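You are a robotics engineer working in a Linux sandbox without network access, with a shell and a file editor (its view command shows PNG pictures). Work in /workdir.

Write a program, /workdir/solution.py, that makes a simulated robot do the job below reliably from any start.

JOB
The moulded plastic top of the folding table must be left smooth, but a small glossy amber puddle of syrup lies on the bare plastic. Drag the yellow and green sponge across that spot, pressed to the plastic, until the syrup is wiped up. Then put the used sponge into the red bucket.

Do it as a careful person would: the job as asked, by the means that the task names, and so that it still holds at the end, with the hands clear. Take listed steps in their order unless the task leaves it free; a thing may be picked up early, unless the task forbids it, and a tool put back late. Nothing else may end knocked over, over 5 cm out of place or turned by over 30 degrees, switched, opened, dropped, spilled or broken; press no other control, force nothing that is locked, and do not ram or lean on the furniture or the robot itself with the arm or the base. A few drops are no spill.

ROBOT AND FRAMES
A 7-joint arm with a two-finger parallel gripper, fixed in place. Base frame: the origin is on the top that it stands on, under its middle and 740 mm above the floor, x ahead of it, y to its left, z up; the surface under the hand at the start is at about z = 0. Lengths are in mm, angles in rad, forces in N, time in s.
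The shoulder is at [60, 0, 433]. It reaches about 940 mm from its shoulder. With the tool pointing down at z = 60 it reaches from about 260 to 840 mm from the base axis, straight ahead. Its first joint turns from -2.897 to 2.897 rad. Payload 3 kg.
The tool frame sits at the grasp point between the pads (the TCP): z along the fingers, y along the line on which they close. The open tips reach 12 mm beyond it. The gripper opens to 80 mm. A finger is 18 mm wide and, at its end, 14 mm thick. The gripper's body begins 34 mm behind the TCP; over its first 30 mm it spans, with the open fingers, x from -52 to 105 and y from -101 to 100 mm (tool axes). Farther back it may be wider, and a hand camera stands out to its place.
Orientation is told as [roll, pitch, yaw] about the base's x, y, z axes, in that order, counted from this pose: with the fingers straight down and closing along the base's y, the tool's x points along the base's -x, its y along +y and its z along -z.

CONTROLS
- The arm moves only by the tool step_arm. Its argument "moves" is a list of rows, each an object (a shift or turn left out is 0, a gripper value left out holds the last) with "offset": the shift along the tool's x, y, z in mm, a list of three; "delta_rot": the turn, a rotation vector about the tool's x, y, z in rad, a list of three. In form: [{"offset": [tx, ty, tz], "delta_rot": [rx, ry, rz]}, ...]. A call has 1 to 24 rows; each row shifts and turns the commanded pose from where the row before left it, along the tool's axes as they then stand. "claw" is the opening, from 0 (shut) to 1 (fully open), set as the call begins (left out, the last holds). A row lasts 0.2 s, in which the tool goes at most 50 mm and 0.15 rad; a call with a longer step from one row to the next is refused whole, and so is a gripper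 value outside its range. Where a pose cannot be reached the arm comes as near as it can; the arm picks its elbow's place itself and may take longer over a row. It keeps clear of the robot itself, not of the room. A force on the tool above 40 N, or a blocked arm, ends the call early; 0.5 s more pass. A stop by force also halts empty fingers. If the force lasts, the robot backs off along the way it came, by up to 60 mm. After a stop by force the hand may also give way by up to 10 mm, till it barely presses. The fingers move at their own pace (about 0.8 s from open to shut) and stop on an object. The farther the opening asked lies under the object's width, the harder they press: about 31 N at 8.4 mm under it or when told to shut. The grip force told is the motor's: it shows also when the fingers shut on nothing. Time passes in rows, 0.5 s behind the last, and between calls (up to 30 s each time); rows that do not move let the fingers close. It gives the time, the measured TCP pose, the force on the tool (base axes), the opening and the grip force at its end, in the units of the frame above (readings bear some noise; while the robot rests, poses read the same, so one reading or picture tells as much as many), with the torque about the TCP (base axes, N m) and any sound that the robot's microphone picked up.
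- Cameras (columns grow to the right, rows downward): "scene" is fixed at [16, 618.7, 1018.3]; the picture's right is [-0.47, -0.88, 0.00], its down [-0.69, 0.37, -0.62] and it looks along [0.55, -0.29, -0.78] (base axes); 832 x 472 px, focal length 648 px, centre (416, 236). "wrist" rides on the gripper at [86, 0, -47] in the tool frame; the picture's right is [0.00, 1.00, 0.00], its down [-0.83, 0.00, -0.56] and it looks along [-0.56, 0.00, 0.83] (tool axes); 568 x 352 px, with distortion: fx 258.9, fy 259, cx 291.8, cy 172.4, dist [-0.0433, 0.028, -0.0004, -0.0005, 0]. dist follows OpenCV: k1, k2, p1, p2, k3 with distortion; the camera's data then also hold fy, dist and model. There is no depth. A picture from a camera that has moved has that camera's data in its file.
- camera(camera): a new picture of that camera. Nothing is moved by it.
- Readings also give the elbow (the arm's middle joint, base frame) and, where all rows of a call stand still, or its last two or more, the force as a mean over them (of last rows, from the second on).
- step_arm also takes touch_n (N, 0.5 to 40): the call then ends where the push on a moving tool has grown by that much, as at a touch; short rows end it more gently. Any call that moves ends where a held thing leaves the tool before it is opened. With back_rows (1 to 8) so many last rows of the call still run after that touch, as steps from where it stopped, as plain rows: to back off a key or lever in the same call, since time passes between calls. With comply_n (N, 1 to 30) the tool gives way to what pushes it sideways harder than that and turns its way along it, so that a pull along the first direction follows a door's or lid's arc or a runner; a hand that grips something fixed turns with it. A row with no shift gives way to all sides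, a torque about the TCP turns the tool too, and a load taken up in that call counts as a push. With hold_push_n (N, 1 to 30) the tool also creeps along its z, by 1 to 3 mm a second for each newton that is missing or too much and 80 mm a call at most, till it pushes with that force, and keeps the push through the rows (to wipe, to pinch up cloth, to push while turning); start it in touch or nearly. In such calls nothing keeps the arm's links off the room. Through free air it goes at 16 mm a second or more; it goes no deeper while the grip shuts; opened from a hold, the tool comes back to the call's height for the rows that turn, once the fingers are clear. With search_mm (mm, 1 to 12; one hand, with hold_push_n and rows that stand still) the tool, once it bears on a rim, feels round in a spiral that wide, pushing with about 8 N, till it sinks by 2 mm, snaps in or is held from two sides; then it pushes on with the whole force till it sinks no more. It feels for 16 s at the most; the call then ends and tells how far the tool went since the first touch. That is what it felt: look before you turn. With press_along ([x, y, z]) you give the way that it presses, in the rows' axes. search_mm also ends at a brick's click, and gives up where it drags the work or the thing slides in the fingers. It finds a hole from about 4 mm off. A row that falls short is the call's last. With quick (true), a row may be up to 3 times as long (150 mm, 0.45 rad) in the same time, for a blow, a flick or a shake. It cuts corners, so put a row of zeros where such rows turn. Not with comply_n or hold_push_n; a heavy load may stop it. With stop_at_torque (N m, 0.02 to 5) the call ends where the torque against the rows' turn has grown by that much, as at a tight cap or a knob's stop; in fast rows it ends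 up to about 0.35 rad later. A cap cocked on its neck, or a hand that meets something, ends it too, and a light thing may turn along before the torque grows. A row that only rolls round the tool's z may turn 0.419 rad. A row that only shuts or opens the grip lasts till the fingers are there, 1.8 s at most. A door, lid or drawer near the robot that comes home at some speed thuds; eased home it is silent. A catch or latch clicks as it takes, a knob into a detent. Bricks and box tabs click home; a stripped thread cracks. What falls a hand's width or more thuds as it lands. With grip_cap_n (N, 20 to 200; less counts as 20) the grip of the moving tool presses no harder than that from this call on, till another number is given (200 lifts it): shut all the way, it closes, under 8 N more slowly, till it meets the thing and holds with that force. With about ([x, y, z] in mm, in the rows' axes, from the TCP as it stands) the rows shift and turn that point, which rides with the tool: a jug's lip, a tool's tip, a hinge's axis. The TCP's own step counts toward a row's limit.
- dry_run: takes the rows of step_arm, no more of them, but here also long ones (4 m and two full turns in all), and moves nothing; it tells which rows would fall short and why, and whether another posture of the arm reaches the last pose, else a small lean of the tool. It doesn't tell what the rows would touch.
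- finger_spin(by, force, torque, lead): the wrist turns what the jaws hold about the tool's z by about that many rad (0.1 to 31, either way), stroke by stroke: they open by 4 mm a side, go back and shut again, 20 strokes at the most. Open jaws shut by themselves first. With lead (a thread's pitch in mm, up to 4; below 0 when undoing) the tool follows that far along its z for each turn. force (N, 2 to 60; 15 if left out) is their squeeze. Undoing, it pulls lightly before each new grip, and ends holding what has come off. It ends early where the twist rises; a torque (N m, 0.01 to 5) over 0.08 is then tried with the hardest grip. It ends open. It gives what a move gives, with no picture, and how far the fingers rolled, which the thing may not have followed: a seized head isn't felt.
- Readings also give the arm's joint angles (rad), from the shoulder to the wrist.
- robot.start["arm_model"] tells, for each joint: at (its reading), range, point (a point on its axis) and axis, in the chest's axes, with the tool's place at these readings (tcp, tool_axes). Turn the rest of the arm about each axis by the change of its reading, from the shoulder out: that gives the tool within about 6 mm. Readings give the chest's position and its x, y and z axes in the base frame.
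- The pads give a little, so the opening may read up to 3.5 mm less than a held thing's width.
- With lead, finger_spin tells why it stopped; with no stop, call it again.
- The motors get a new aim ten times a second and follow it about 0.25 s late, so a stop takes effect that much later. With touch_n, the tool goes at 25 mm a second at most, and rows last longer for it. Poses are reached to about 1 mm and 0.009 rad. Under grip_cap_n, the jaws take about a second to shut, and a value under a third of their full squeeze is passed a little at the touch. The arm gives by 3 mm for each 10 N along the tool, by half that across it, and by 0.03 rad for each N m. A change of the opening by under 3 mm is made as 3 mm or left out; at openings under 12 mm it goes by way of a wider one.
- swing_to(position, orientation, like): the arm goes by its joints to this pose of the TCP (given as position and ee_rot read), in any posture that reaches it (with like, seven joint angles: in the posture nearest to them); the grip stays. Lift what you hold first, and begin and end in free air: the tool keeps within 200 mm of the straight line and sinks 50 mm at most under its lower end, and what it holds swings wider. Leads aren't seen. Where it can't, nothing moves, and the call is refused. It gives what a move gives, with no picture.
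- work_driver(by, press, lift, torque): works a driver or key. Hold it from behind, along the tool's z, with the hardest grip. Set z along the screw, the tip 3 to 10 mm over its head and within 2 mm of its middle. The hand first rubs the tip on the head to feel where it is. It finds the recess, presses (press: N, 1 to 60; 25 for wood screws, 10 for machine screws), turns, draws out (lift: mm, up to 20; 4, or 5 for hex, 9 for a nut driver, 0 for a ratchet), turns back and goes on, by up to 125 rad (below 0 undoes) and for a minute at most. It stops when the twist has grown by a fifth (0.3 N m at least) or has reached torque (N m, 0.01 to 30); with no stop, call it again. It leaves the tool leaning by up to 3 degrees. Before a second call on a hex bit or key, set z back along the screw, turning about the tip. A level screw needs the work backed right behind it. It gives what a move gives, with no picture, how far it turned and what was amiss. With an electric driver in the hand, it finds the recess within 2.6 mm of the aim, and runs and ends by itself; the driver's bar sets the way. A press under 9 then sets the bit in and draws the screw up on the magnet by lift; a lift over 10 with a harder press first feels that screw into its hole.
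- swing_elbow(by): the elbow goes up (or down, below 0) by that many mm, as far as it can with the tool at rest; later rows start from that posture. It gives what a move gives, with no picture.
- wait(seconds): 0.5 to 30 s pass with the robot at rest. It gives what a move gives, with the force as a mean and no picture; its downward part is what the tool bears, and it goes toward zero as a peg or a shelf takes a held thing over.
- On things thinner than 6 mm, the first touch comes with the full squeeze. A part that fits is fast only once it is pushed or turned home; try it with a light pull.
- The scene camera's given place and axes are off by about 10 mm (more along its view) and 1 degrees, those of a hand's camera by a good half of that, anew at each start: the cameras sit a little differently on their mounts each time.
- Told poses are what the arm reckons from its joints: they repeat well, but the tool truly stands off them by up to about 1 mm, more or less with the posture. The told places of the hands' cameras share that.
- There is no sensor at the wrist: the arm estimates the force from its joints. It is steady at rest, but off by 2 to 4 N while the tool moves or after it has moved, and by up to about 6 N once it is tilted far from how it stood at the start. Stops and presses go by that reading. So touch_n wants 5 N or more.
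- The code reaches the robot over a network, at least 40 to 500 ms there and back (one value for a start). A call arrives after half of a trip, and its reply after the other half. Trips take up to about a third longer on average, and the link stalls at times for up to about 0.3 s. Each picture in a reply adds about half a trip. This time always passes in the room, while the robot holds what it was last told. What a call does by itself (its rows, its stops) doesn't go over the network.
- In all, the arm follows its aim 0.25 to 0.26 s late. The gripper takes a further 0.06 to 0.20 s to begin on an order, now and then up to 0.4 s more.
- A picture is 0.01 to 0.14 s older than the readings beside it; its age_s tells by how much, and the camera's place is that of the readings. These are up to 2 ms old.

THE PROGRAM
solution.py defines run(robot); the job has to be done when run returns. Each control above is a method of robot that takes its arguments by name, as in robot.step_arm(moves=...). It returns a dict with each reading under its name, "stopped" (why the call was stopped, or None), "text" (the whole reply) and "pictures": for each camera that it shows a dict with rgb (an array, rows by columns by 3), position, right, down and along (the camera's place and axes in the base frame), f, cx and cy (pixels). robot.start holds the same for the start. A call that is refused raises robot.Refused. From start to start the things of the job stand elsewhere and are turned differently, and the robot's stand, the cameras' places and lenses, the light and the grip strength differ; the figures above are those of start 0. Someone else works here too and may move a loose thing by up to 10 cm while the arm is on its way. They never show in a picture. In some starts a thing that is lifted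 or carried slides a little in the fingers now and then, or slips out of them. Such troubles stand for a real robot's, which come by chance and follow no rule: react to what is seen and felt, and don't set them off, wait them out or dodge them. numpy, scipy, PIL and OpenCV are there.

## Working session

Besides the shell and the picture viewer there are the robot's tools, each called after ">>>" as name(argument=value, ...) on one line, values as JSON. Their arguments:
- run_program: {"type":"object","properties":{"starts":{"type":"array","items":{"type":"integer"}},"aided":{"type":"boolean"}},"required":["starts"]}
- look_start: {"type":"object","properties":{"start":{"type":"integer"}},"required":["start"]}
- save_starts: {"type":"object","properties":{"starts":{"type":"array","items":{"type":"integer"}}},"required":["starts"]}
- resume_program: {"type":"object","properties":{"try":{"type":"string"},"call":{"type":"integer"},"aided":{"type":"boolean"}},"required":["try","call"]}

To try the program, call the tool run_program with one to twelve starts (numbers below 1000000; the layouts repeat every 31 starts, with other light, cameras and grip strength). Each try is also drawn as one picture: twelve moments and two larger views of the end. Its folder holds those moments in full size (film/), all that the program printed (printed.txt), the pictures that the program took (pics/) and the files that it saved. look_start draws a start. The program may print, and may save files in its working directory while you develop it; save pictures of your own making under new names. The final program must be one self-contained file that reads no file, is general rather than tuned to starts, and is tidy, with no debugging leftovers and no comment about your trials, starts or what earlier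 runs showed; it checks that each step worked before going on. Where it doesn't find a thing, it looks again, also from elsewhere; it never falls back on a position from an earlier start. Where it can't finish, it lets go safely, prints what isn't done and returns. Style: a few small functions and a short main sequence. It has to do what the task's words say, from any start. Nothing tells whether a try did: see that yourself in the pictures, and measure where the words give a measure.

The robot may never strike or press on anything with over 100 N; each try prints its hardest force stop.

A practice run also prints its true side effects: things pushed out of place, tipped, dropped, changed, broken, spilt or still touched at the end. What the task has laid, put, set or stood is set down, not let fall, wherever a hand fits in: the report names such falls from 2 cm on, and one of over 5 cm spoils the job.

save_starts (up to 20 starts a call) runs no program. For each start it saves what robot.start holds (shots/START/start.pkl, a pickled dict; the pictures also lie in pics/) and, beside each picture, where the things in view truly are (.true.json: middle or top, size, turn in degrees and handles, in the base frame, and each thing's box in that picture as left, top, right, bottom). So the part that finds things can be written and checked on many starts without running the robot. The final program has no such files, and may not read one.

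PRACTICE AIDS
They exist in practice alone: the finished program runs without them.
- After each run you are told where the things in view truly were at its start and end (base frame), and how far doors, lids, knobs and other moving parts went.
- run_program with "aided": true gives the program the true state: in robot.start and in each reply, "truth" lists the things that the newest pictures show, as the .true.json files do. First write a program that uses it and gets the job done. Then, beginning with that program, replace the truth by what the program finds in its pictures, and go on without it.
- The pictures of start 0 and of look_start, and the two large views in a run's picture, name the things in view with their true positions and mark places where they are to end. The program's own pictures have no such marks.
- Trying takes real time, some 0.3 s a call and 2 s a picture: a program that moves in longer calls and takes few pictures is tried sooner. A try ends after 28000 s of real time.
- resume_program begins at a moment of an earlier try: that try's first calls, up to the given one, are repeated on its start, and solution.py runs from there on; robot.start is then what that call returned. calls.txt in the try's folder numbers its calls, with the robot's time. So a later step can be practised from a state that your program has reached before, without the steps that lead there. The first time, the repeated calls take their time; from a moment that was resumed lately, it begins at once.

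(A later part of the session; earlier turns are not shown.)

```bash
cd /workdir; python3 - <<'E'
import pickle, numpy as np
from PIL import Image, ImageDraw
W=Image.new('RGB',(568*3,352*3))
for i,s in enumerate([0,1,3,6,8,13,22,27,30]):
    d=pickle.load(open(f'/workdir/shots/{s}/start.pkl','rb'))
    im=Image.fromarray(d['pictures']['wrist']['rgb']); ImageDraw.Draw(im).text((5,5),str(s),fill=(255,255,0))
    W.paste(im,((i%3)*568,(i//3)*352))
    p=d['pictures']['wrist']; print(s,{k:v for k,v in p.items() if k!='rgb'}, d['position'])
W.save('/tmp/w.png')
E
```

```text
0 {'position': array([388.7,   2.3, 561.4]), 'right': array([2.1e-03, 1.0e+00, 1.0e-04]), 'down': array([ 0.8257, -0.0018,  0.5641]), 'along': array([ 0.5641, -0.0011, -0.8257]), 'f': 258.9, 'cx': 291.8, 'cy': 172.4, 'fy': 259.0, 'dist': array([-0.0433,  0.028 , -0.0004, -0.0005,  0.    ]), 'model': 'radial', 'age_s': 0.036} [475.6, 2.2, 513.4]
1 {'position': array([ 127.5, -392. ,  592.8]), 'right': array([3.e-04, 1.e+00, 3.e-04]), 'down': array([ 8.271e-01, -4.000e-04,  5.621e-01]), 'along': array([ 0.5621,  0.    , -0.8271]), 'f': 258.9, 'cx': 291.8, 'cy': 172.4, 'fy': 259.0, 'dist': array([-0.0433,  0.028 , -0.0004, -0.0005,  0.    ]), 'model': 'radial', 'age_s': 0.042} [214.5, -392.5, 544.9]
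3 {'position': array([391.2, 132. , 589.7]), 'right': array([6.e-04, 1.e+00, 9.e-04]), 'down': array([ 0.8277, -0.001 ,  0.5611]), 'along': array([ 5.611e-01,  3.000e-04, -8.277e-01]), 'f': 258.9, 'cx': 291.8, 'cy': 172.4, 'fy': 259.0, 'dist': array([-0.0433,  0.028 , -0.0004, -0.0005,  0.    ]), 'model': 'radial', 'age_s': 0.039} [477.9, 131.2, 541.8]
6 {'position': array([ 15.5, 422.6, 567.3]), 'right': array([-0.0042,  1.    , -0.0012]), 'down': array([0.8272, 0.0041, 0.5621]), 'along': array([ 0.5621,  0.0013, -0.8272]), 'f': 258.9, 'cx': 291.8, 'cy': 172.4, 'fy': 259.0, 'dist': array([-0.0433,  0.028 , -0.0004, -0.0005,  0.    ]), 'model': 'radial', 'age_s': 0.042} [102.1, 422.5, 519.1]
8 {'position': array([ 312.5, -332.2,  558.6]), 'right': array([-1.6e-03,  1.0e+00,  5.0e-04]), 'down': array([0.8266, 0.001 , 0.5628]), 'along': array([ 0.5628,  0.0013, -0.8266]), 'f': 258.9, 'cx': 291.8, 'cy': 172.4, 'fy': 259.0, 'dist': array([-0.0433,  0.028 , -0.0004, -0.0005,  0.    ]), 'model': 'radial', 'age_s': 0.037} [399.4, -332.5, 510.3]
13 {'position': array([419. , 191.9, 605.5]), 'right': array([ 0.0028,  1.    , -0.0014]), 'down': array([ 0.827 , -0.0015,  0.5623]), 'along': array([ 0.5623, -0.0026, -0.827 ]), 'f': 258.9, 'cx': 291.8, 'cy': 172.4, 'fy': 259.0, 'dist': array([-0.0433,  0.028 , -0.0004, -0.0005,  0.    ]), 'model': 'radial', 'age_s': 0.034} [505.9, 191.7, 557.8]
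22 {'position': array([269.7, 203.1, 630.3]), 'right': array([ 1.0e-04,  1.0e+00, -1.3e-03]), 'down': array([8.264e-01, 6.000e-04, 5.631e-01]), 'along': array([ 0.5631, -0.0011, -0.8264]), 'f': 258.9, 'cx': 291.8, 'cy': 172.4, 'fy': 259.0, 'dist': array([-0.0433,  0.028 , -0.0004, -0.0005,  0.    ]), 'model': 'radial', 'age_s': 0.03} [356.3, 202.5, 582.7]
27 {'position': array([310.7, 190.9, 594. ]), 'right': array([-1.7e-03,  1.0e+00, -1.0e-04]), 'down': array([0.828 , 0.0015, 0.5608]), 'along': array([ 0.5608,  0.0009, -0.828 ]), 'f': 258.9, 'cx': 291.8, 'cy': 172.4, 'fy': 259.0, 'dist': array([-0.0433,  0.028 , -0.0004, -0.0005,  0.    ]), 'model': 'radial', 'age_s': 0.046} [397.8, 190.9, 545.8]
30 {'position': array([461.3,  38.4, 545.9]), 'right': array([-0.0014,  1.    ,  0.0015]), 'down': array([8.259e-01, 3.000e-04, 5.637e-01]), 'along': array([ 0.5637,  0.0021, -0.8259]), 'f': 258.9, 'cx': 291.8, 'cy': 172.4, 'fy': 259.0, 'dist': array([-0.0433,  0.028 , -0.0004, -0.0005,  0.    ]), 'model': 'radial', 'age_s': 0.05} [548.2, 38.2, 498.0]
```

View /tmp/w.png

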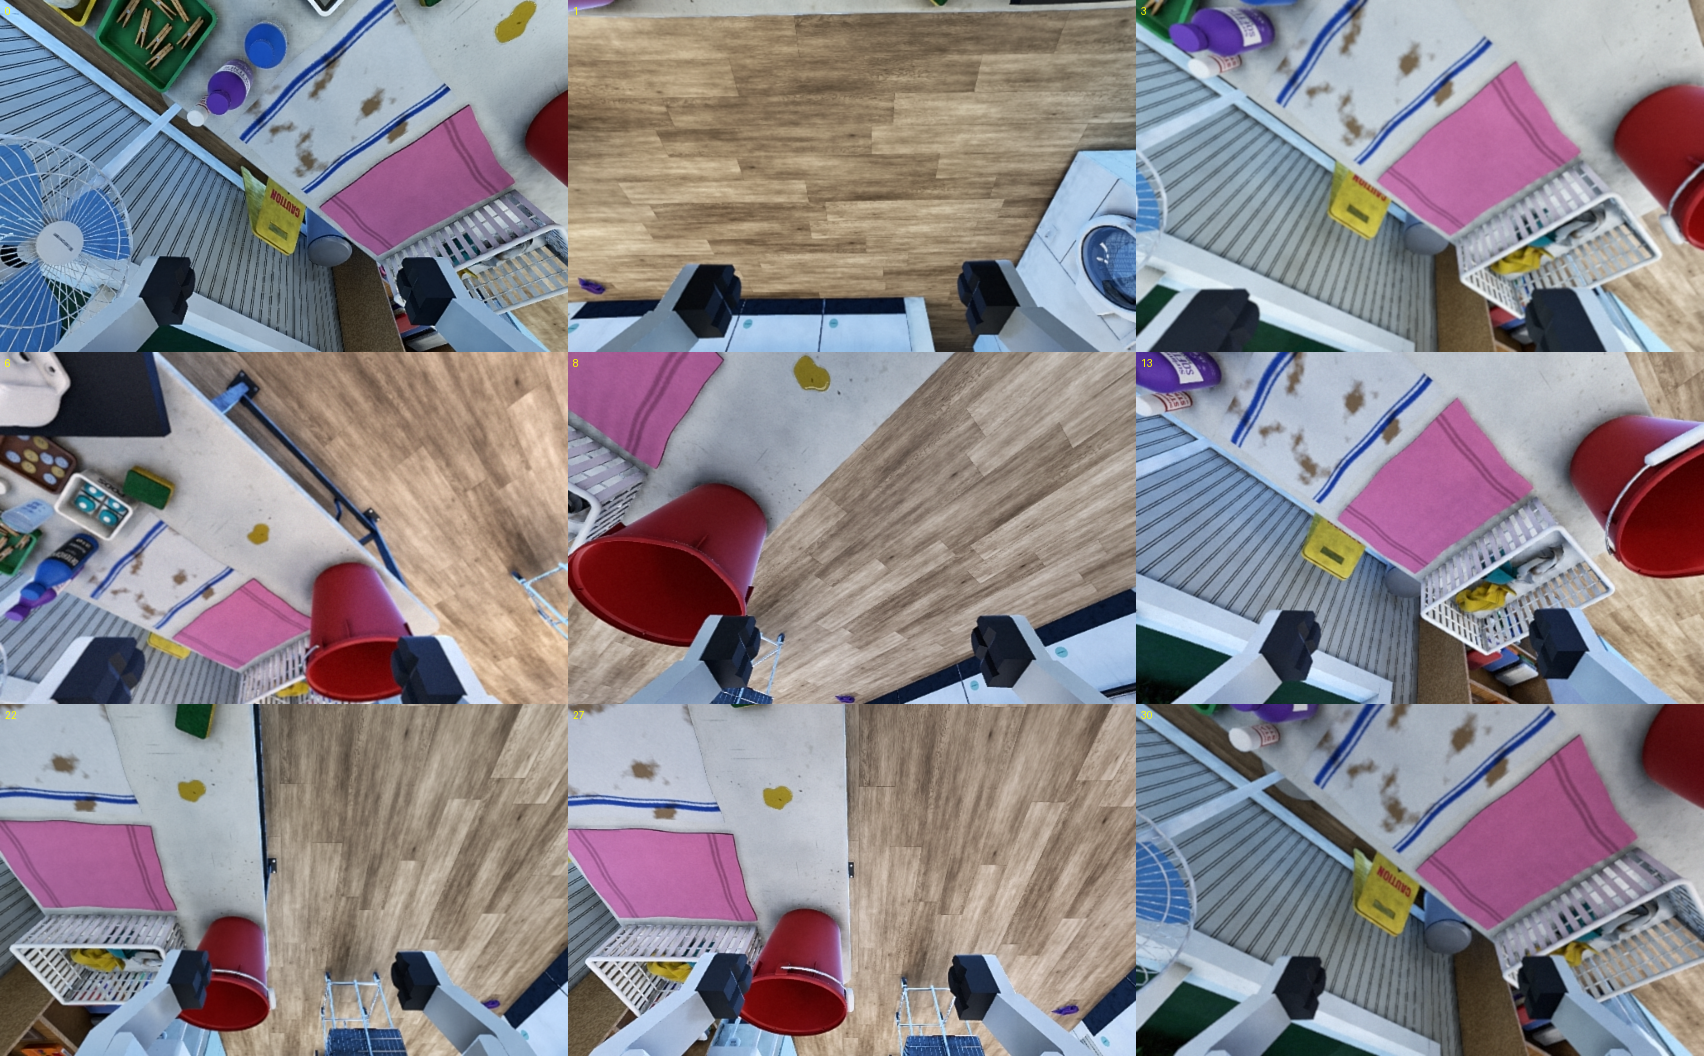

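```bash
mkdir -p /workdir/dev; cd /workdir/dev; cat > lib.py <<'E'
import pickle, json, numpy as np, cv2
np.set_printoptions(suppress=True,linewidth=200,precision=2)
def load(s):
    d=pickle.load(open(f'/workdir/shots/{s}/start.pkl','rb'))
    T={}
    for c in ('wrist','scene'):
        for t in json.load(open(f'/workdir/shots/{s}/pics/000_{c}.true.json'))['things']: T[t['name']]=t
    return d,T
def proj(p,X):
    X=np.asarray(X,float)-p['position']
    z=X@p['along']; x=X@p['right']/z; y=X@p['down']/z
    if 'dist' in p:
        k1,k2,p1,p2,k3=p['dist']; r=x*x+y*y; g=1+k1*r+k2*r*r+k3*r**3
        x,y=x*g+2*p1*x*y+p2*(r+2*x*x), y*g+p1*(r+2*y*y)+2*p2*x*y
    return np.stack([p['f']*x+p['cx'],p.get('fy',p['f'])*y+p['cy']],-1)
def top(p,z,x0=-300,x1=1200,y0=-1100,y1=1000,res=2):
    xs=np.arange(x1,x0,-res); ys=np.arange(y1,y0,-res)
    X=np.stack(np.meshgrid(xs,ys,indexing='ij')+(np.full((len(xs),len(ys)),z),),-1).astype(float)
    uv=proj(p,X).astype(np.float32)
    uv[(X-p['position'])@p['along']<10]=-1
    return cv2.remap(p['rgb'],uv[...,0],uv[...,1],cv2.INTER_LINEAR)
E
python3 - <<'E'
from lib import *
from PIL import Image
ims=[]
for s,z in ((6,0),(6,100),(3,100),(13,100)):
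    d,T=load(s)
    im=top(d['pictures']['scene'],z,-350,450,-400,400,1).copy()
    for k in range(-300,450,100):
        cv2.line(im,(0,450-k),(800,450-k),(255,0,0),1); cv2.putText(im,str(k),(0,450-k),0,.5,(255,255,0))
        cv2.line(im,(400-k,0),(400-k,800),(255,0,0),1); cv2.putText(im,str(k),(400-k,15),0,.5,(255,255,0))
    ims.append(im)
Image.fromarray(np.vstack([np.hstack(ims[:2]),np.hstack(ims[2:])])).save('/tmp/t.png')
E
```

```text
(no output)
```

View /tmp/t.png

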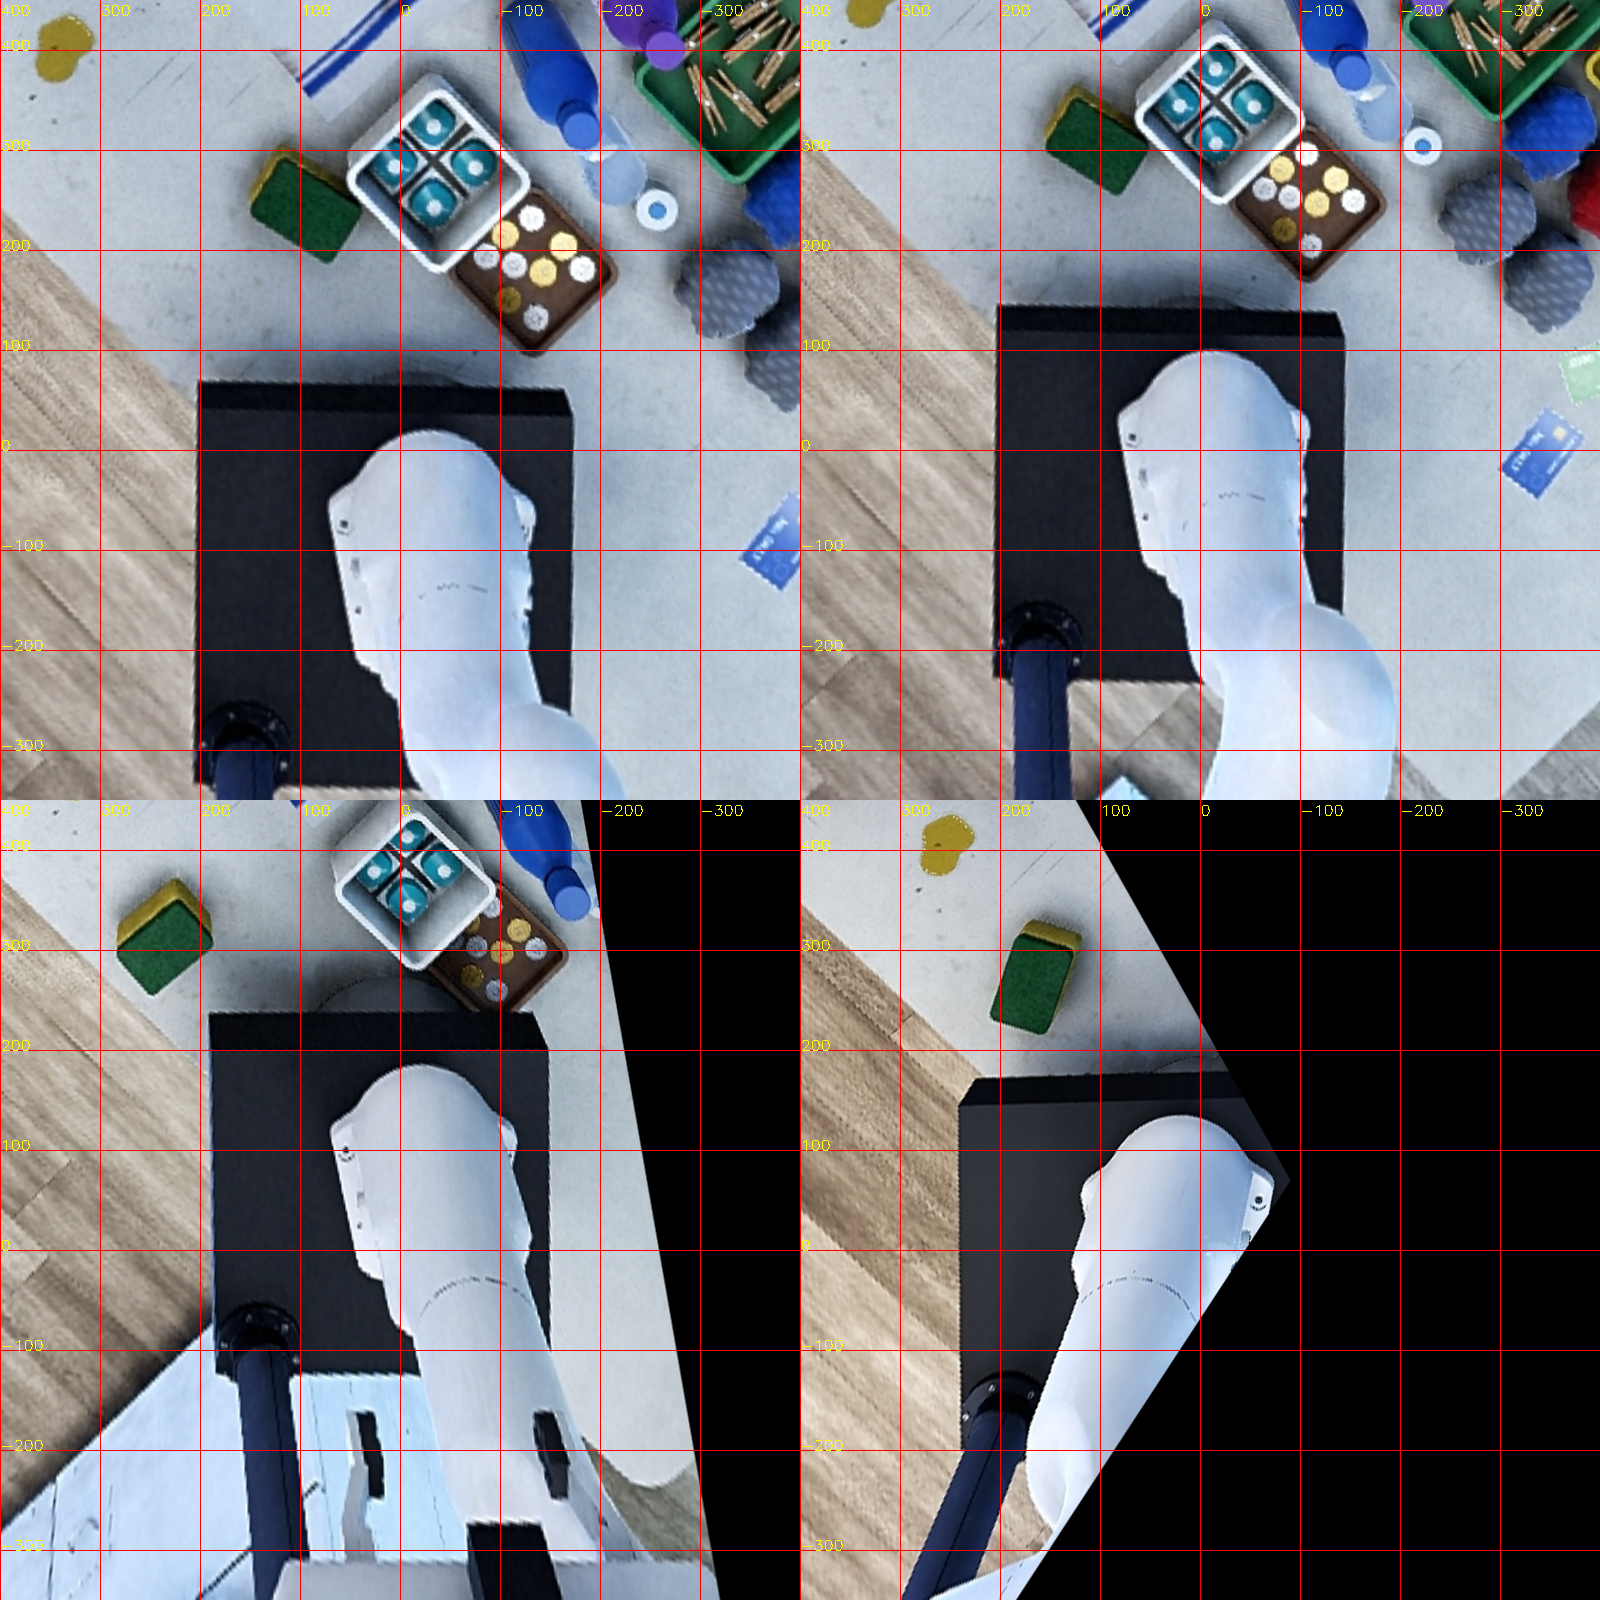

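```bash
cd /workdir; cat > dev/base.py <<'E'
import pickle
import numpy as np, cv2
from scipy.spatial.transform import Rotation as Rot
np.set_printoptions(suppress=True,linewidth=200,precision=2)
DOWN = np.diag([-1.0, 1.0, -1.0])
def tool(yaw, lean=0.0):
    return Rot.from_euler('ZY', [yaw, -lean]).as_matrix() @ DOWN
class Arm:
    def __init__(s, robot):
        s.r = robot; s.now = robot.start; s.log=[]
    @property
    def p(s): return np.array(s.now['position'], float)
    @property
    def R(s): return Rot.from_euler('xyz', s.now['ee_rot']).as_matrix() @ DOWN
    def step(s, rows, tag='', **kw):
        s.now = s.r.step_arm(moves=rows, **kw)
        n=s.now
        print(tag, 't',n['time_s'],'p',n['position'],n['ee_rot'],'F',n['ft_force'],'T',n['torque'],'gap',n['finger_gap'],n['gripper_force'],'q',n['joint angles'],'stop',n['stopped'],list(n.get('pictures',{})),flush=True)
        s.log.append((tag,n))
        return n
    def rows(s, pts, R=None, mm=40, rad=.12):
        p, A = s.p, s.R
        out=[]
        for q in pts:
            B = A if R is None else R
            rv = Rot.from_matrix(A.T @ B).as_rotvec()
            d = np.asarray(q,float)-p
            n = int(max(1, np.ceil(np.linalg.norm(d)/mm), np.ceil(np.linalg.norm(rv)/rad)))
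            for i in range(n):
                out.append({'offset': (A.T @ d/n).tolist(), 'delta_rot': (rv/n).tolist()})
                A = A @ Rot.from_rotvec(rv/n).as_matrix()
            p = np.asarray(q,float)
        return out
    def go(s, q, R=None, tag='go', mm=40, rad=.12, **kw):
        rows = s.rows([q], R, mm, rad)
        for i in range(0,len(rows),24):
            n=s.step(rows[i:i+24], tag, **kw)
            if n['stopped']: break
        return n
    def cam(s,name,tag=''):
        r=s.r.camera(camera=name); s.log.append((tag,r)); return r['pictures'][name]
    def save(s): pickle.dump(s.log,open('log.pkl','wb'))
def ray(p,uv):
    uv=np.asarray(uv,float).reshape(-1,1,2)
    K=np.array([[p['f'],0,p['cx']],[0,p.get('fy',p['f']),p['cy']],[0,0,1]])
    n=cv2.undistortPoints(uv,K,np.array(p.get('dist',np.zeros(5)),float)).reshape(-1,2)
    return n[:,:1]*p['right']+n[:,1:]*p['down']+p['along']
def hit(p,uv,z):
    d=ray(p,uv); return p['position']+d*((z-p['position'][2])/d[:,2:])
E
cat dev/base.py > solution.py; cat >> solution.py <<'E'
def run(robot):
    a=Arm(robot)
    T={t['name']:t for t in robot.start['truth']} if isinstance(robot.start['truth'],list) else robot.start['truth']
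    print(robot.start['truth'])
    sp=T['sponge']; b=np.array(T['bucket']['centre'])
    pud=hit(robot.start['pictures']['scene'],[387,405],0)[0]; print('pud',pud)
    az=np.arctan2(pud[1],pud[0]-60)
    for yaw,h,back in ((0,250,0),(-.9,180,0),(.9,180,0),(0,100,0)):
        R=tool(az+yaw)
        n=a.go([*(pud[:2]+R[:2,0]*back),h],R,tag='view')
        if yaw==0: print(n['text'])
        if 'wrist' not in n.get('pictures',{}): a.cam('wrist')
    c=np.array(sp['corners']); e=c[1]-c[0]; e2=c[2]-c[1]
    if np.hypot(*e2[:2])>np.hypot(*e[:2]): e=e2
    yaw=np.arctan2(e[1],e[0]); 
    s=np.array(sp['centre'])
    R=tool(yaw)
    a.go([s[0],s[1],120],R,tag='above')
    a.go([s[0],s[1],28],R,tag='down',mm=20)
    a.step([{}]*4,'close',claw=0.6)
    a.step([{}]*4,'close',claw=0.5)
    a.go([s[0],s[1],100],tag='lift')
    u=np.array([np.cos(az),np.sin(az),0])
    R=tool(az)
    p0=pud-u*70
    a.go([p0[0],p0[1],45],R,tag='pre')
    print(a.go([p0[0],p0[1],18],R,tag='touch',mm=3,touch_n=6)['text'])
    for k in range(3):
        rows=a.rows([a.p+u*140*(-1)**k],None,mm=10)
        print(a.step([{}]*3+rows,'wipe',hold_push_n=8)['text'])
        z=a.p.copy()
        a.go([*(pud[:2]),130],R,tag='check')
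        q=pud+u*70*(-1)**k
        a.go([q[0],q[1],35],R,tag='pre')
        a.go([q[0],q[1],z[2]],R,tag='pre',mm=3)
    a.go([*(pud[:2]),130],R,tag='check')
    a.go([*(pud[:2]-u[:2]*50),400],R,tag='up')
    azb=np.arctan2(b[1],b[0]-60); ub=np.array([np.cos(azb),np.sin(azb)])
    a.go([*(b[:2]-ub*150),450],tool(azb,.2),tag='bucketview')
    a.go([*(b[:2]-ub*20),370],tool(azb,.7),tag='over')
    print(a.step([{}]*5,'open',claw=1)['text'])
    a.go([*(b[:2]-ub*100),480],tool(azb,.2),tag='bucketview')
    a.save()
E
```

```text
(no output)
```

>>> run_program(starts=[0], aided=true)

```text
start 0: the program ran to its end; ended at 61 s after 33 calls; force stops 0; side effects: sponge was dropped, not set down; sponge was let fall 33 cm into its place; picture: runs/003_start0/film.png
truly, at the start (base frame, mm): sponge middle [343.0, 241.0, 16.0]; bucket middle [627.0, 666.0, 133.0], turned -131.0 degrees; detergent bottle cap middle [453.0, -42.0, 174.0], turned -135.0 degrees; softener bottle cap middle [523.0, -113.0, 174.0], turned -135.0 degrees; detergent bottle middle [453.0, -42.0, 89.0], turned -135.0 degrees
truly, at the end (base frame, mm): sponge middle [628.0, 668.0, 20.0]; bucket middle [627.0, 666.0, 133.0], turned -131.0 degrees; bucket handle middle [526.0, 753.0, 238.0], turned to 93.0 degrees (shut 93.0, open -93.0)
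truly, parts that move: bucket handle turns from 93 (shut) to -93 (open) degrees: 93 at the start, 93 to 93 on the way, 93 at the end
6.1
position: [477.8, 503.1, 19.7]
ee_rot: [-0.005, 0.002, 0.867]
ft_force: [-3.3, -3.1, 6.6]
torque: [-0.08, -0.04, 0.03]
finger_gap: 41.6
gripper_force: 6.6
joint angles: [0.681, 1.044, 0.201, 1.616, -0.365, 0.52, 0.234]
elbow: [293.9, 210.0, 521.9]
joints allow a turn about the tool's z of: [2.443, -4.189]
chest position: [-0.1, 0.1, 432.9]
chest axes: [[1.0, 0.0, 0.0001], [0.0, 1.0, 0.0001], [-0.0001, -0.0001, 1.0]]
check t 47.6 p [433.9, 449.0, 126.5] [0.003, 0.002, 0.876] F [1.7, 0.9, -1.3] T [-0.14, 0.35, -0.19] gap 41.3 5.1 q [0.59, 0.651, 0.265, 2.046, -0.339, 0.489, 0.229] stop None []
pre t 48.8 p [477.6, 503.0, 34.9] [-0.002, 0.005, 0.878] F [-0.2, -0.4, -0.3] T [-0.06, 0.19, -0.04] gap 41.3 5.4 q [0.672, 1.007, 0.209, 1.641, -0.356, 0.538, 0.218] stop None []
pre t 50.6 p [479.1, 503.0, 22.7] [-0.002, -0.011, 0.878] F [-0.3, -1.3, 7.4] T [0.11, 0.34, 0.0] gap 41.6 7.1 q [0.675, 1.035, 0.201, 1.627, -0.361, 0.506, 0.22] stop None []
check t 52.1 p [433.9, 448.4, 127.5] [0.002, 0.005, 0.876] F [1.0, 1.3, -0.7] T [-0.11, 0.31, 0.01] gap 41.3 5.7 q [0.593, 0.648, 0.262, 2.046, -0.333, 0.494, 0.225] stop None []
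up t 54.1 p [401.0, 410.2, 400.7] [0.002, 0.0, 0.88] F [0.7, 1.4, -1.6] T [-0.14, 0.22, -0.12] gap 41.3 5.9 q [0.442, -0.01, 0.435, 2.162, 0.007, 0.99, -0.009] stop None []
bucketview t 55.8 p [530.2, 551.8, 450.1] [0.0, -0.197, 0.871] F [-0.4, -0.1, -1.3] T [0.02, -0.2, -0.15] gap 41.3 5.4 q [0.543, 0.466, 0.407, 1.466, -0.211, 1.051, 0.11] stop None []
over t 57.4 p [614.7, 650.3, 371.5] [0.002, -0.702, 0.86] F [-0.3, -0.8, -0.5] T [0.24, -0.43, -0.13] gap 41.3 5.1 q [0.656, 0.81, 0.272, 1.307, -0.401, 0.36, 0.239] stop None []
open t 59.5 p [614.7, 650.8, 369.7] [0.002, -0.702, 0.86] F [-0.2, -0.5, -0.3] T [0.32, -0.43, -0.12] gap 79.9 0.1 q [0.658, 0.813, 0.271, 1.306, -0.401, 0.36, 0.241] stop None []
time_s: 59.5
position: [614.7, 650.8, 369.7]
ee_rot: [0.002, -0.702, 0.86]
ft_force: [-0.2, -0.5, -0.3]
mean force: [-0.24, -0.47, -0.3]
torque: [0.32, -0.43, -0.12]
finger_gap: 79.9
gripper_force: 0.1
joint angles: [0.658, 0.813, 0.271, 1.306, -0.401, 0.36, 0.241]
elbow: [270.8, 190.9, 592.9]
joints allow a turn about the tool's z of: [2.443, -4.189]
chest position: [-0.1, 0.1, 432.9]
chest axes: [[1.0, 0.0, 0.0], [0.0, 1.0, 0.0], [0.0, 0.0, 1.0]]
heard: thud
bucketview t 61.2 p [562.1, 589.3, 480.3] [0.0, -0.201, 0.862] F [0.3, 0.7, -1.6] T [0.28, -0.05, 0.01] gap 79.9 0.0 q [0.639, 0.668, 0.37, 1.063, -0.25, 1.248, 0.105] stop None []
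```

View /workdir/runs/003_start0/film.png

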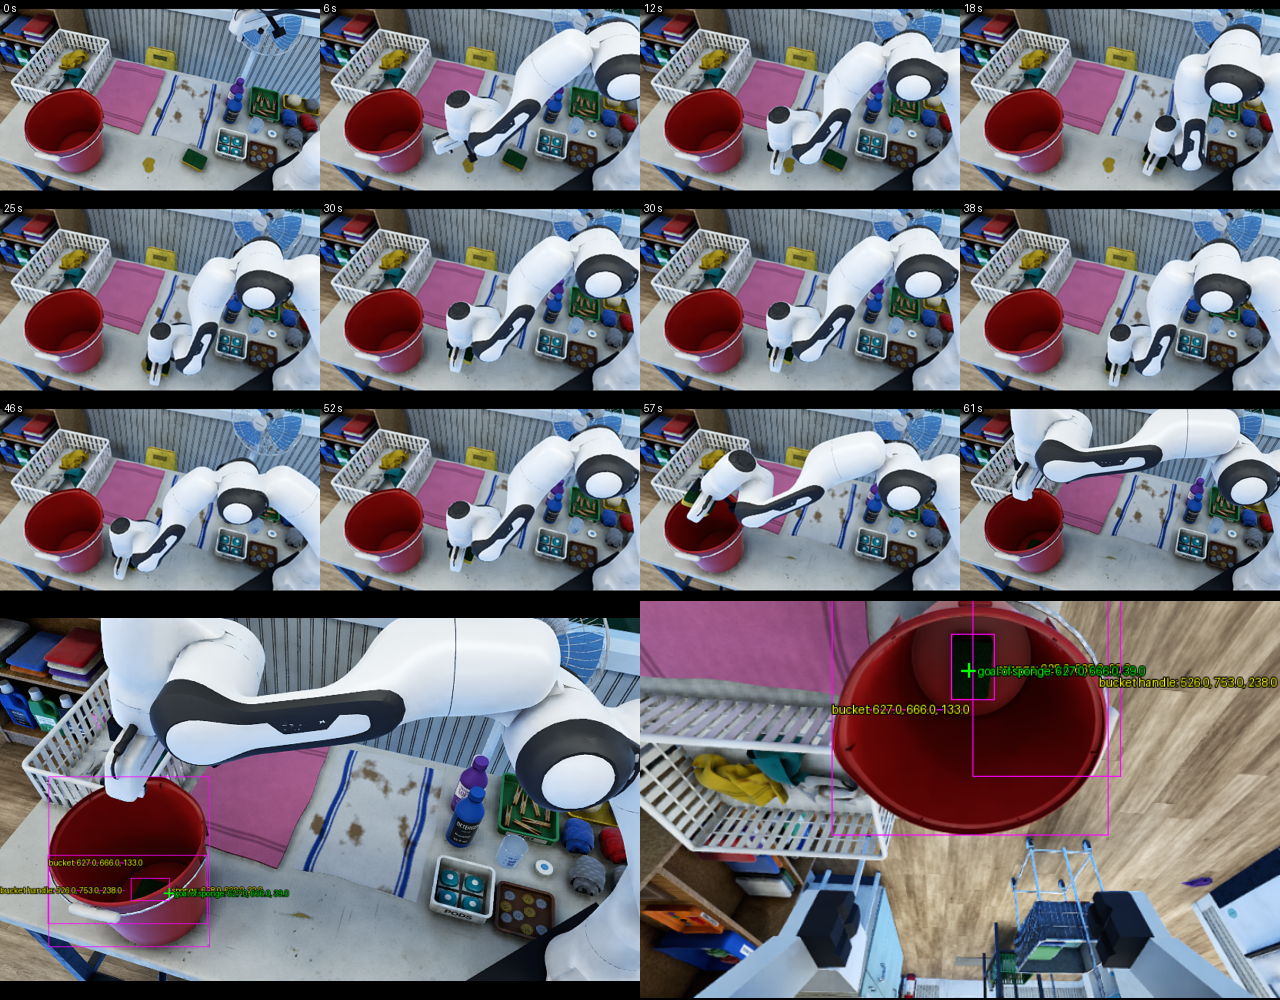

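```bash
cd /workdir/runs/003_start0; ls . pics film; grep -v -E '^(time_s|position|ee_rot|ft_force|torque|finger|gripper|joint|elbow|chest)' printed.txt | cut -c1-260 | head -40; cat calls.txt | cut -c1-200 | head -8
```

```text
.:
calls.txt
film
film.png
log.pkl
pics
printed.txt
solution.py

film:
00_0s.png
01_6s.png
02_12s.png
03_18s.png
04_25s.png
05_30s.png
06_30s.png
07_38s.png
08_46s.png
09_52s.png
10_57s.png
11_61s.png

pics:
000_scene.json
000_scene.png
000_wrist.json
000_wrist.png
002_wrist.json
002_wrist.png
005_wrist.json
005_wrist.png
007_wrist.json
007_wrist.png
010_wrist.json
010_wrist.png
[{'name': 'sponge', 'centre': [343.0, 241.0, 16.0], 'corners': [[321.0, 192.0, 3.0], [397.0, 240.0, 3.0], [365.0, 290.0, 17.0], [289.0, 242.0, 29.0]], 'top_z': 32.0}, {'name': 'bucket', 'centre': [627.0, 666.0, 133.0], 'size': [280.0, 276.0, 265.0], 'yaw': -13
pud [433.59 448.89   0.  ]
view t 3.4 p [433.6, 449.4, 248.8] [-0.005, -0.002, 0.874] F [-0.1, 0.1, 0.3] T [-0.02, 0.0, 0.12] gap 79.9 0.1 q [0.496, 0.389, 0.389, 2.089, -0.232, 0.703, 0.162] stop None []
view t 5.9 p [434.0, 448.7, 180.7] [-0.002, 0.005, -0.021] F [0.3, -0.2, 0.5] T [-0.05, 0.1, 0.17] gap 79.9 0.1 q [0.681, 0.511, 0.19, 2.082, -0.166, 0.567, 1.009] stop None []
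view t 9.7 p [433.6, 448.5, 180.6] [-0.003, 0.0, 1.782] F [1.5, 0.0, 0.0] T [0.13, 0.21, -0.07] gap 79.9 0.1 q [0.354, 0.574, 0.511, 2.072, -0.487, 0.611, -0.579] stop None []
view t 12.1 p [433.9, 449.2, 100.0] [0.003, 0.004, 0.873] F [0.3, 0.4, 0.2] T [0.03, 0.13, -0.05] gap 79.9 0.0 q [0.597, 0.716, 0.253, 2.018, -0.374, 0.457, 0.257] stop None []
above t 14.2 p [343.1, 239.9, 119.6] [0.003, -0.007, 0.567] F [-0.2, 1.0, -0.1] T [-0.06, 0.21, -0.17] gap 79.9 0.0 q [0.527, 0.335, 0.079, 2.747, -0.405, 0.058, 0.438] stop None []
down t 15.8 p [342.9, 241.3, 27.6] [0.001, 0.002, 0.557] F [-0.2, 0.6, 0.7] T [-0.18, 0.09, 0.02] gap 79.9 0.1 q [0.717, 0.684, -0.094, 2.602, -0.407, -0.154, 0.489] stop None []
close t 17.7 p [342.8, 241.3, 28.1] [0.001, 0.002, 0.557] F [-0.2, 0.7, 1.6] T [-0.16, 0.1, 0.0] gap 49.4 3.9 q [0.717, 0.682, -0.094, 2.604, -0.407, -0.154, 0.489] stop None []
close t 19.3 p [342.9, 241.4, 28.0] [0.002, 0.002, 0.559] F [0.0, 0.5, 2.5] T [-0.14, 0.14, -0.01] gap 41.3 6.0 q [0.717, 0.684, -0.094, 2.602, -0.407, -0.154, 0.489] stop None []
lift t 20.3 p [342.1, 241.2, 99.8] [0.0, 0.002, 0.559] F [1.4, 0.7, -0.4] T [0.13, 0.38, -0.07] gap 41.3 5.9 q [0.595, 0.412, 0.016, 2.719, -0.414, 0.014, 0.466] stop None []
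pre t 22.2 p [388.4, 395.3, 44.3] [0.002, 0.005, 0.874] F [0.4, -1.1, 1.1] T [0.01, -0.01, -0.09] gap 41.3 5.4 q [0.653, 0.747, 0.154, 2.197, -0.463, 0.232, 0.342] stop None []
touch t 24.8 p [390.4, 395.5, 26.0] [0.003, -0.007, 0.883] F [-0.1, 1.2, 2.8] T [-0.12, 0.13, -0.1] gap 41.6 6.3 q [0.67, 0.801, 0.127, 2.168, -0.476, 0.192, 0.346] stop stopped in row 9: the force on the tool changed by as much as was asked; the commanded pos
stopped in row 9: the force on the tool changed by as much as was asked; the commanded pose now lies on the row's line, as far along as the tool got
wipe t 28.8 p [479.5, 500.9, 20.1] [0.003, -0.004, 0.883] F [-2.7, -4.4, 7.8] T [-0.01, 0.1, -0.09] gap 41.6 7.0 q [0.656, 1.044, 0.218, 1.621, -0.382, 0.515, 0.222] stop None []
check t 30.2 p [433.5, 450.3, 126.6] [-0.003, -0.003, 0.876] F [0.8, 0.6, -1.9] T [0.04, 0.29, -0.13] gap 41.3 5.5 q [0.588, 0.651, 0.269, 2.046, -0.361, 0.485, 0.25] stop None []
pre t 31.5 p [477.9, 502.4, 35.3] [-0.004, 0.009, 0.878] F [1.4, 0.5, -0.6] T [-0.07, 0.3, 0.04] gap 41.3 5.5 q [0.661, 1.007, 0.22, 1.639, -0.372, 0.546, 0.225] stop None []
pre t 33.3 p [478.8, 503.1, 23.0] [-0.001, -0.005, 0.878] F [-0.3, -1.0, 7.7] T [0.1, 0.2, 0.13] gap 41.6 7.5 q [0.667, 1.037, 0.211, 1.623, -0.377, 0.515, 0.229] stop None []
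wipe t 37.6 p [390.7, 397.4, 19.7] [-0.002, -0.012, 0.876] F [5.0, 5.2, 7.6] T [0.01, 0.5, 0.03] gap 41.6 7.0 q [0.696, 0.819, 0.108, 2.157, -0.463, 0.176, 0.349] stop None []
check t 39.0 p [433.0, 447.0, 125.3] [0.003, 0.004, 0.878] F [0.5, 0.4, -1.4] T [0.02, 0.07, -0.23] gap 41.3 5.3 q [0.581, 0.651, 0.272, 2.049, -0.349, 0.489, 0.234] stop None []
pre t 40.2 p [388.6, 395.2, 35.2] [0.004, 0.0, 0.878] F [1.4, 0.8, 0.5] T [-0.11, 0.22, -0.04] gap 41.3 5.3 q [0.67, 0.771, 0.136, 2.187, -0.452, 0.209, 0.333] stop None []
pre t 42.1 p [388.4, 396.2, 22.5] [-0.005, -0.001, 0.867] F [0.4, -0.4, 7.9] T [0.0, 0.18, 0.05] gap 41.6 6.9 q [0.7, 0.808, 0.108, 2.164, -0.457, 0.19, 0.356] stop None []
wipe t 46.1 p [477.8, 503.1, 19.7] [-0.005, 0.002, 0.867] F [-3.3, -3.1, 6.6] T [-0.08, -0.04, 0.03] gap 41.6 6.6 q [0.681, 1.044, 0.201, 1.616, -0.365, 0.52, 0.234] stop None []
check t 47.6 p [433.9, 449.0, 126.5] [0.003, 0.002, 0.876] F [1.7, 0.9, -1.3] T [-0.14, 0.35, -0.19] gap 41.3 5.1 q [0.59, 0.651, 0.265, 2.046, -0.339, 0.489, 0.229] stop None []
pre t 48.8 p [477.6, 503.0, 34.9] [-0.002, 0.005, 0.878] F [-0.2, -0.4, -0.3] T [-0.06, 0.19, -0.04] gap 41.3 5.4 q [0.672, 1.007, 0.209, 1.641, -0.356, 0.538, 0.218] stop None []
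pre t 50.6 p [479.1, 503.0, 22.7] [-0.002, -0.011, 0.878] F [-0.3, -1.3, 7.4] T [0.11, 0.34, 0.0] gap 41.6 7.1 q [0.675, 1.035, 0.201, 1.627, -0.361, 0.506, 0.22] stop None []
check t 52.1 p [433.9, 448.4, 127.5] [0.002, 0.005, 0.876] F [1.0, 1.3, -0.7] T [-0.11, 0.31, 0.01] gap 41.3 5.7 q [0.593, 0.648, 0.262, 2.046, -0.333, 0.494, 0.225] stop None []
up t 54.1 p [401.0, 410.2, 400.7] [0.002, 0.0, 0.88] F [0.7, 1.4, -1.6] T [-0.14, 0.22, -0.12] gap 41.3 5.9 q [0.442, -0.01, 0.435, 2.162, 0.007, 0.99, -0.009] stop None []
bucketview t 55.8 p [530.2, 551.8, 450.1] [0.0, -0.197, 0.871] F [-0.4, -0.1, -1.3] T [0.02, -0.2, -0.15] gap 41.3 5.4 q [0.543, 0.466, 0.407, 1.466, -0.211, 1.051, 0.11] stop None []
over t 57.4 p [614.7, 650.3, 371.5] [0.002, -0.702, 0.86] F [-0.3, -0.8, -0.5] T [0.24, -0.43, -0.13] gap 41.3 5.1 q [0.656, 0.81, 0.272, 1.307, -0.401, 0.36, 0.239] stop None []
open t 59.5 p [614.7, 650.8, 369.7] [0.002, -0.702, 0.86] F [-0.2, -0.5, -0.3] T [0.32, -0.43, -0.12] gap 79.9 0.1 q [0.658, 0.813, 0.271, 1.306, -0.401, 0.36, 0.241] stop None []
mean force: [-0.24, -0.47, -0.3]
heard: thud
bucketview t 61.2 p [562.1, 589.3, 480.3] [0.0, -0.201, 0.862] F [0.3, 0.7, -1.6] T [0.28, -0.05, 0.01] gap 79.9 0.0 q [0.639, 0.668, 0.37, 1.063, -0.25, 1.248, 0.105] stop None []
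1 3.4 s step_arm
2 3.5 s camera
3 5.9 s step_arm
4 6.0 s camera
5 9.7 s step_arm
6 9.8 s camera
7 12.1 s step_arm
8 12.3 s camera
```

```bash
cd /workdir/runs/003_start0; python3 - <<'E'
from PIL import Image
W=Image.new('RGB',(568*3,352*2))
for i,n in enumerate(['002','005','007','010']):
    W.paste(Image.open(f'pics/{n}_wrist.png'),((i%2)*568,(i//2)*352))
im=Image.open('film/11_61s.png'); print(im.size)
W.paste(im.crop((300,330,500,450)).resize((568,340),Image.LANCZOS),(1136,0))
im=Image.open('film/10_57s.png')
W.paste(im.crop((50,50,618,402)),(1136,352))
W.save('/tmp/w.png')
E
```

```text
(640, 400)
```

View /tmp/w.png

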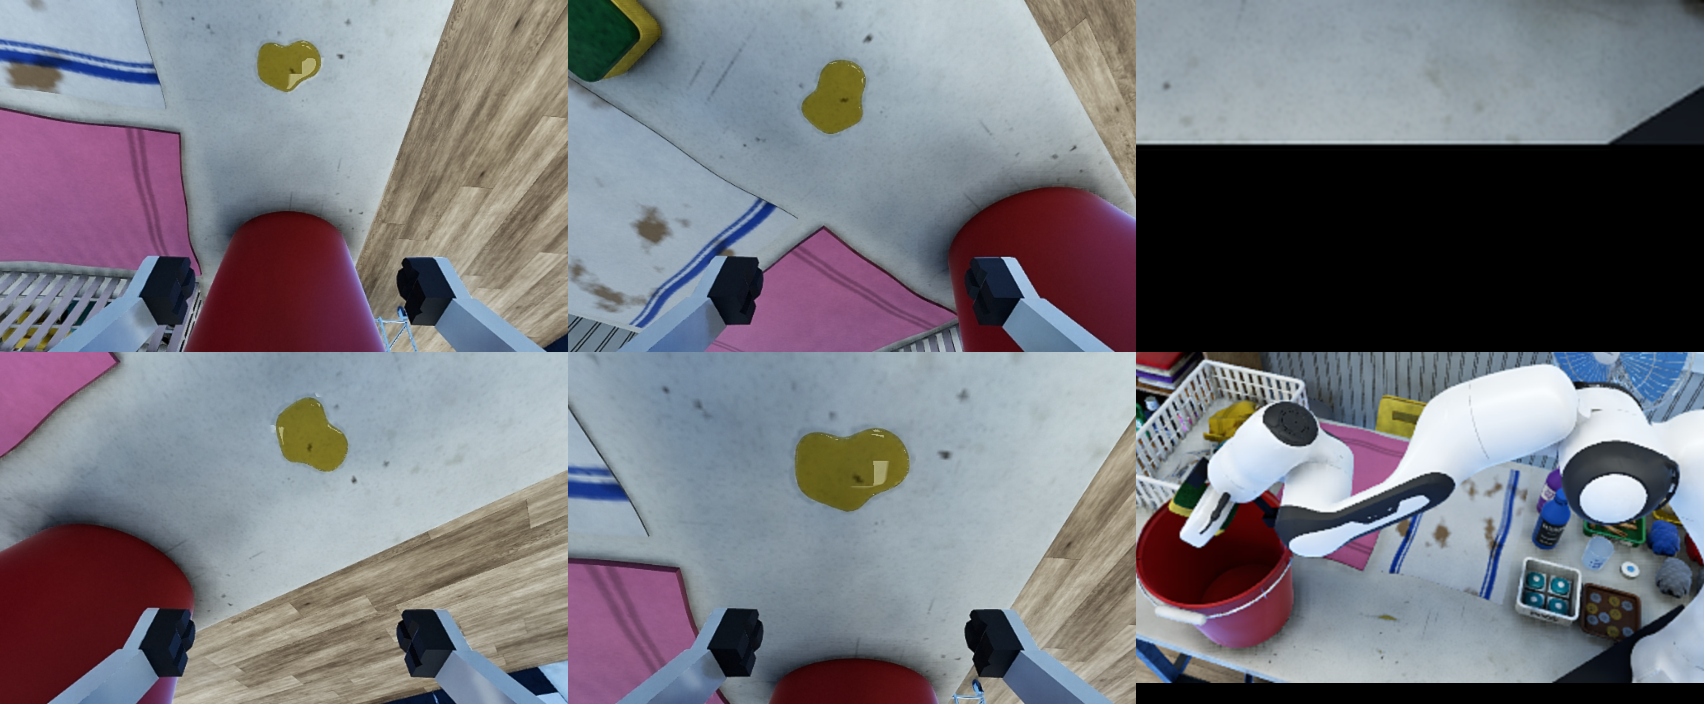

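```bash
cd /workdir; cat dev/base.py > solution.py; cat >> solution.py <<'E'
def truth(a,tag):
    r=a.r.camera(camera='scene'); a.log.append((tag,r))
    for t in r['truth']:
        if t['name'] in('bucket','sponge','bucket handle'): print('   TRUTH',tag,{k:v for k,v in t.items() if k in('name','centre','yaw','tilt','foot_top_z','top_z')})
    return {t['name']:t for t in r['truth']}
def run(robot):
    a=Arm(robot)
    T={t['name']:t for t in robot.start['truth']}
    b=np.array(T['bucket']['centre'])
    pud=hit(robot.start['pictures']['scene'],[387,405],0)[0]
    az=np.arctan2(pud[1],pud[0]-60)
    # stand and pods
    for p,yaw in (([380,150,300],2.6),([330,0,300],2.9),([330,-100,300],2.2),([400,100,250],1.0),([350,100,250],-1.2)):
        a.go(p,tool(yaw),tag='stand'); a.cam('wrist','stand')
    for yaw,h in ((0,250),(-.9,180),(.9,180),(0,100)):
        a.go([*pud[:2],h],tool(az+yaw),tag='view'); a.cam('wrist','pud')
    a.go([*pud[:2],400],tool(az),tag='up')
    azb=np.arctan2(b[1],b[0]-60); ub=np.array([np.cos(azb),np.sin(azb)])
    for back,h,yaw,lean in ((250,400,0,0),(130,480,0,0),(130,350,0,0),(130,350,.8,0),(130,350,-.8,0),(130,330,-1.57,0)):
        a.go([*(b[:2]-ub*back),h],tool(azb+yaw,lean),tag='bucketview'); a.cam('wrist','bucket')
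    R=tool(azb-np.pi/2)
    g=b[:2]-ub*124
    a.go([*g,258],R,tag='down',mm=10,touch_n=6); a.cam('wrist','rim')
    a.step([{}]*5,'close',claw=0); a.cam('wrist','rim'); truth(a,'gripped')
    a.go([*g,273],R,tag='lift',mm=5); truth(a,'lift15')
    a.go([*g,298],R,tag='lift',mm=5); truth(a,'lift40')
    a.go([*(g-ub*300),298],R,tag='carry',mm=20); truth(a,'carried')
    a.go([*(g-ub*300),258],R,tag='lower',mm=5); truth(a,'lowered')
    a.step([{}]*5,'open',claw=1); truth(a,'open')
    a.go([*(g-ub*300),350],R,tag='up',mm=20); truth(a,'up')
    c=b[:2]-ub*300
    for back,h,yaw,lean in ((0,450,0,0),(-50,380,0,-.3),(0,330,1.57,0),(0,330,0,0)):
        a.go([*(c-ub*back),h],tool(azb+yaw,lean),tag='bucketview'); a.cam('wrist','bucket2')
    a.save()
E
```

```text
(no output)
```

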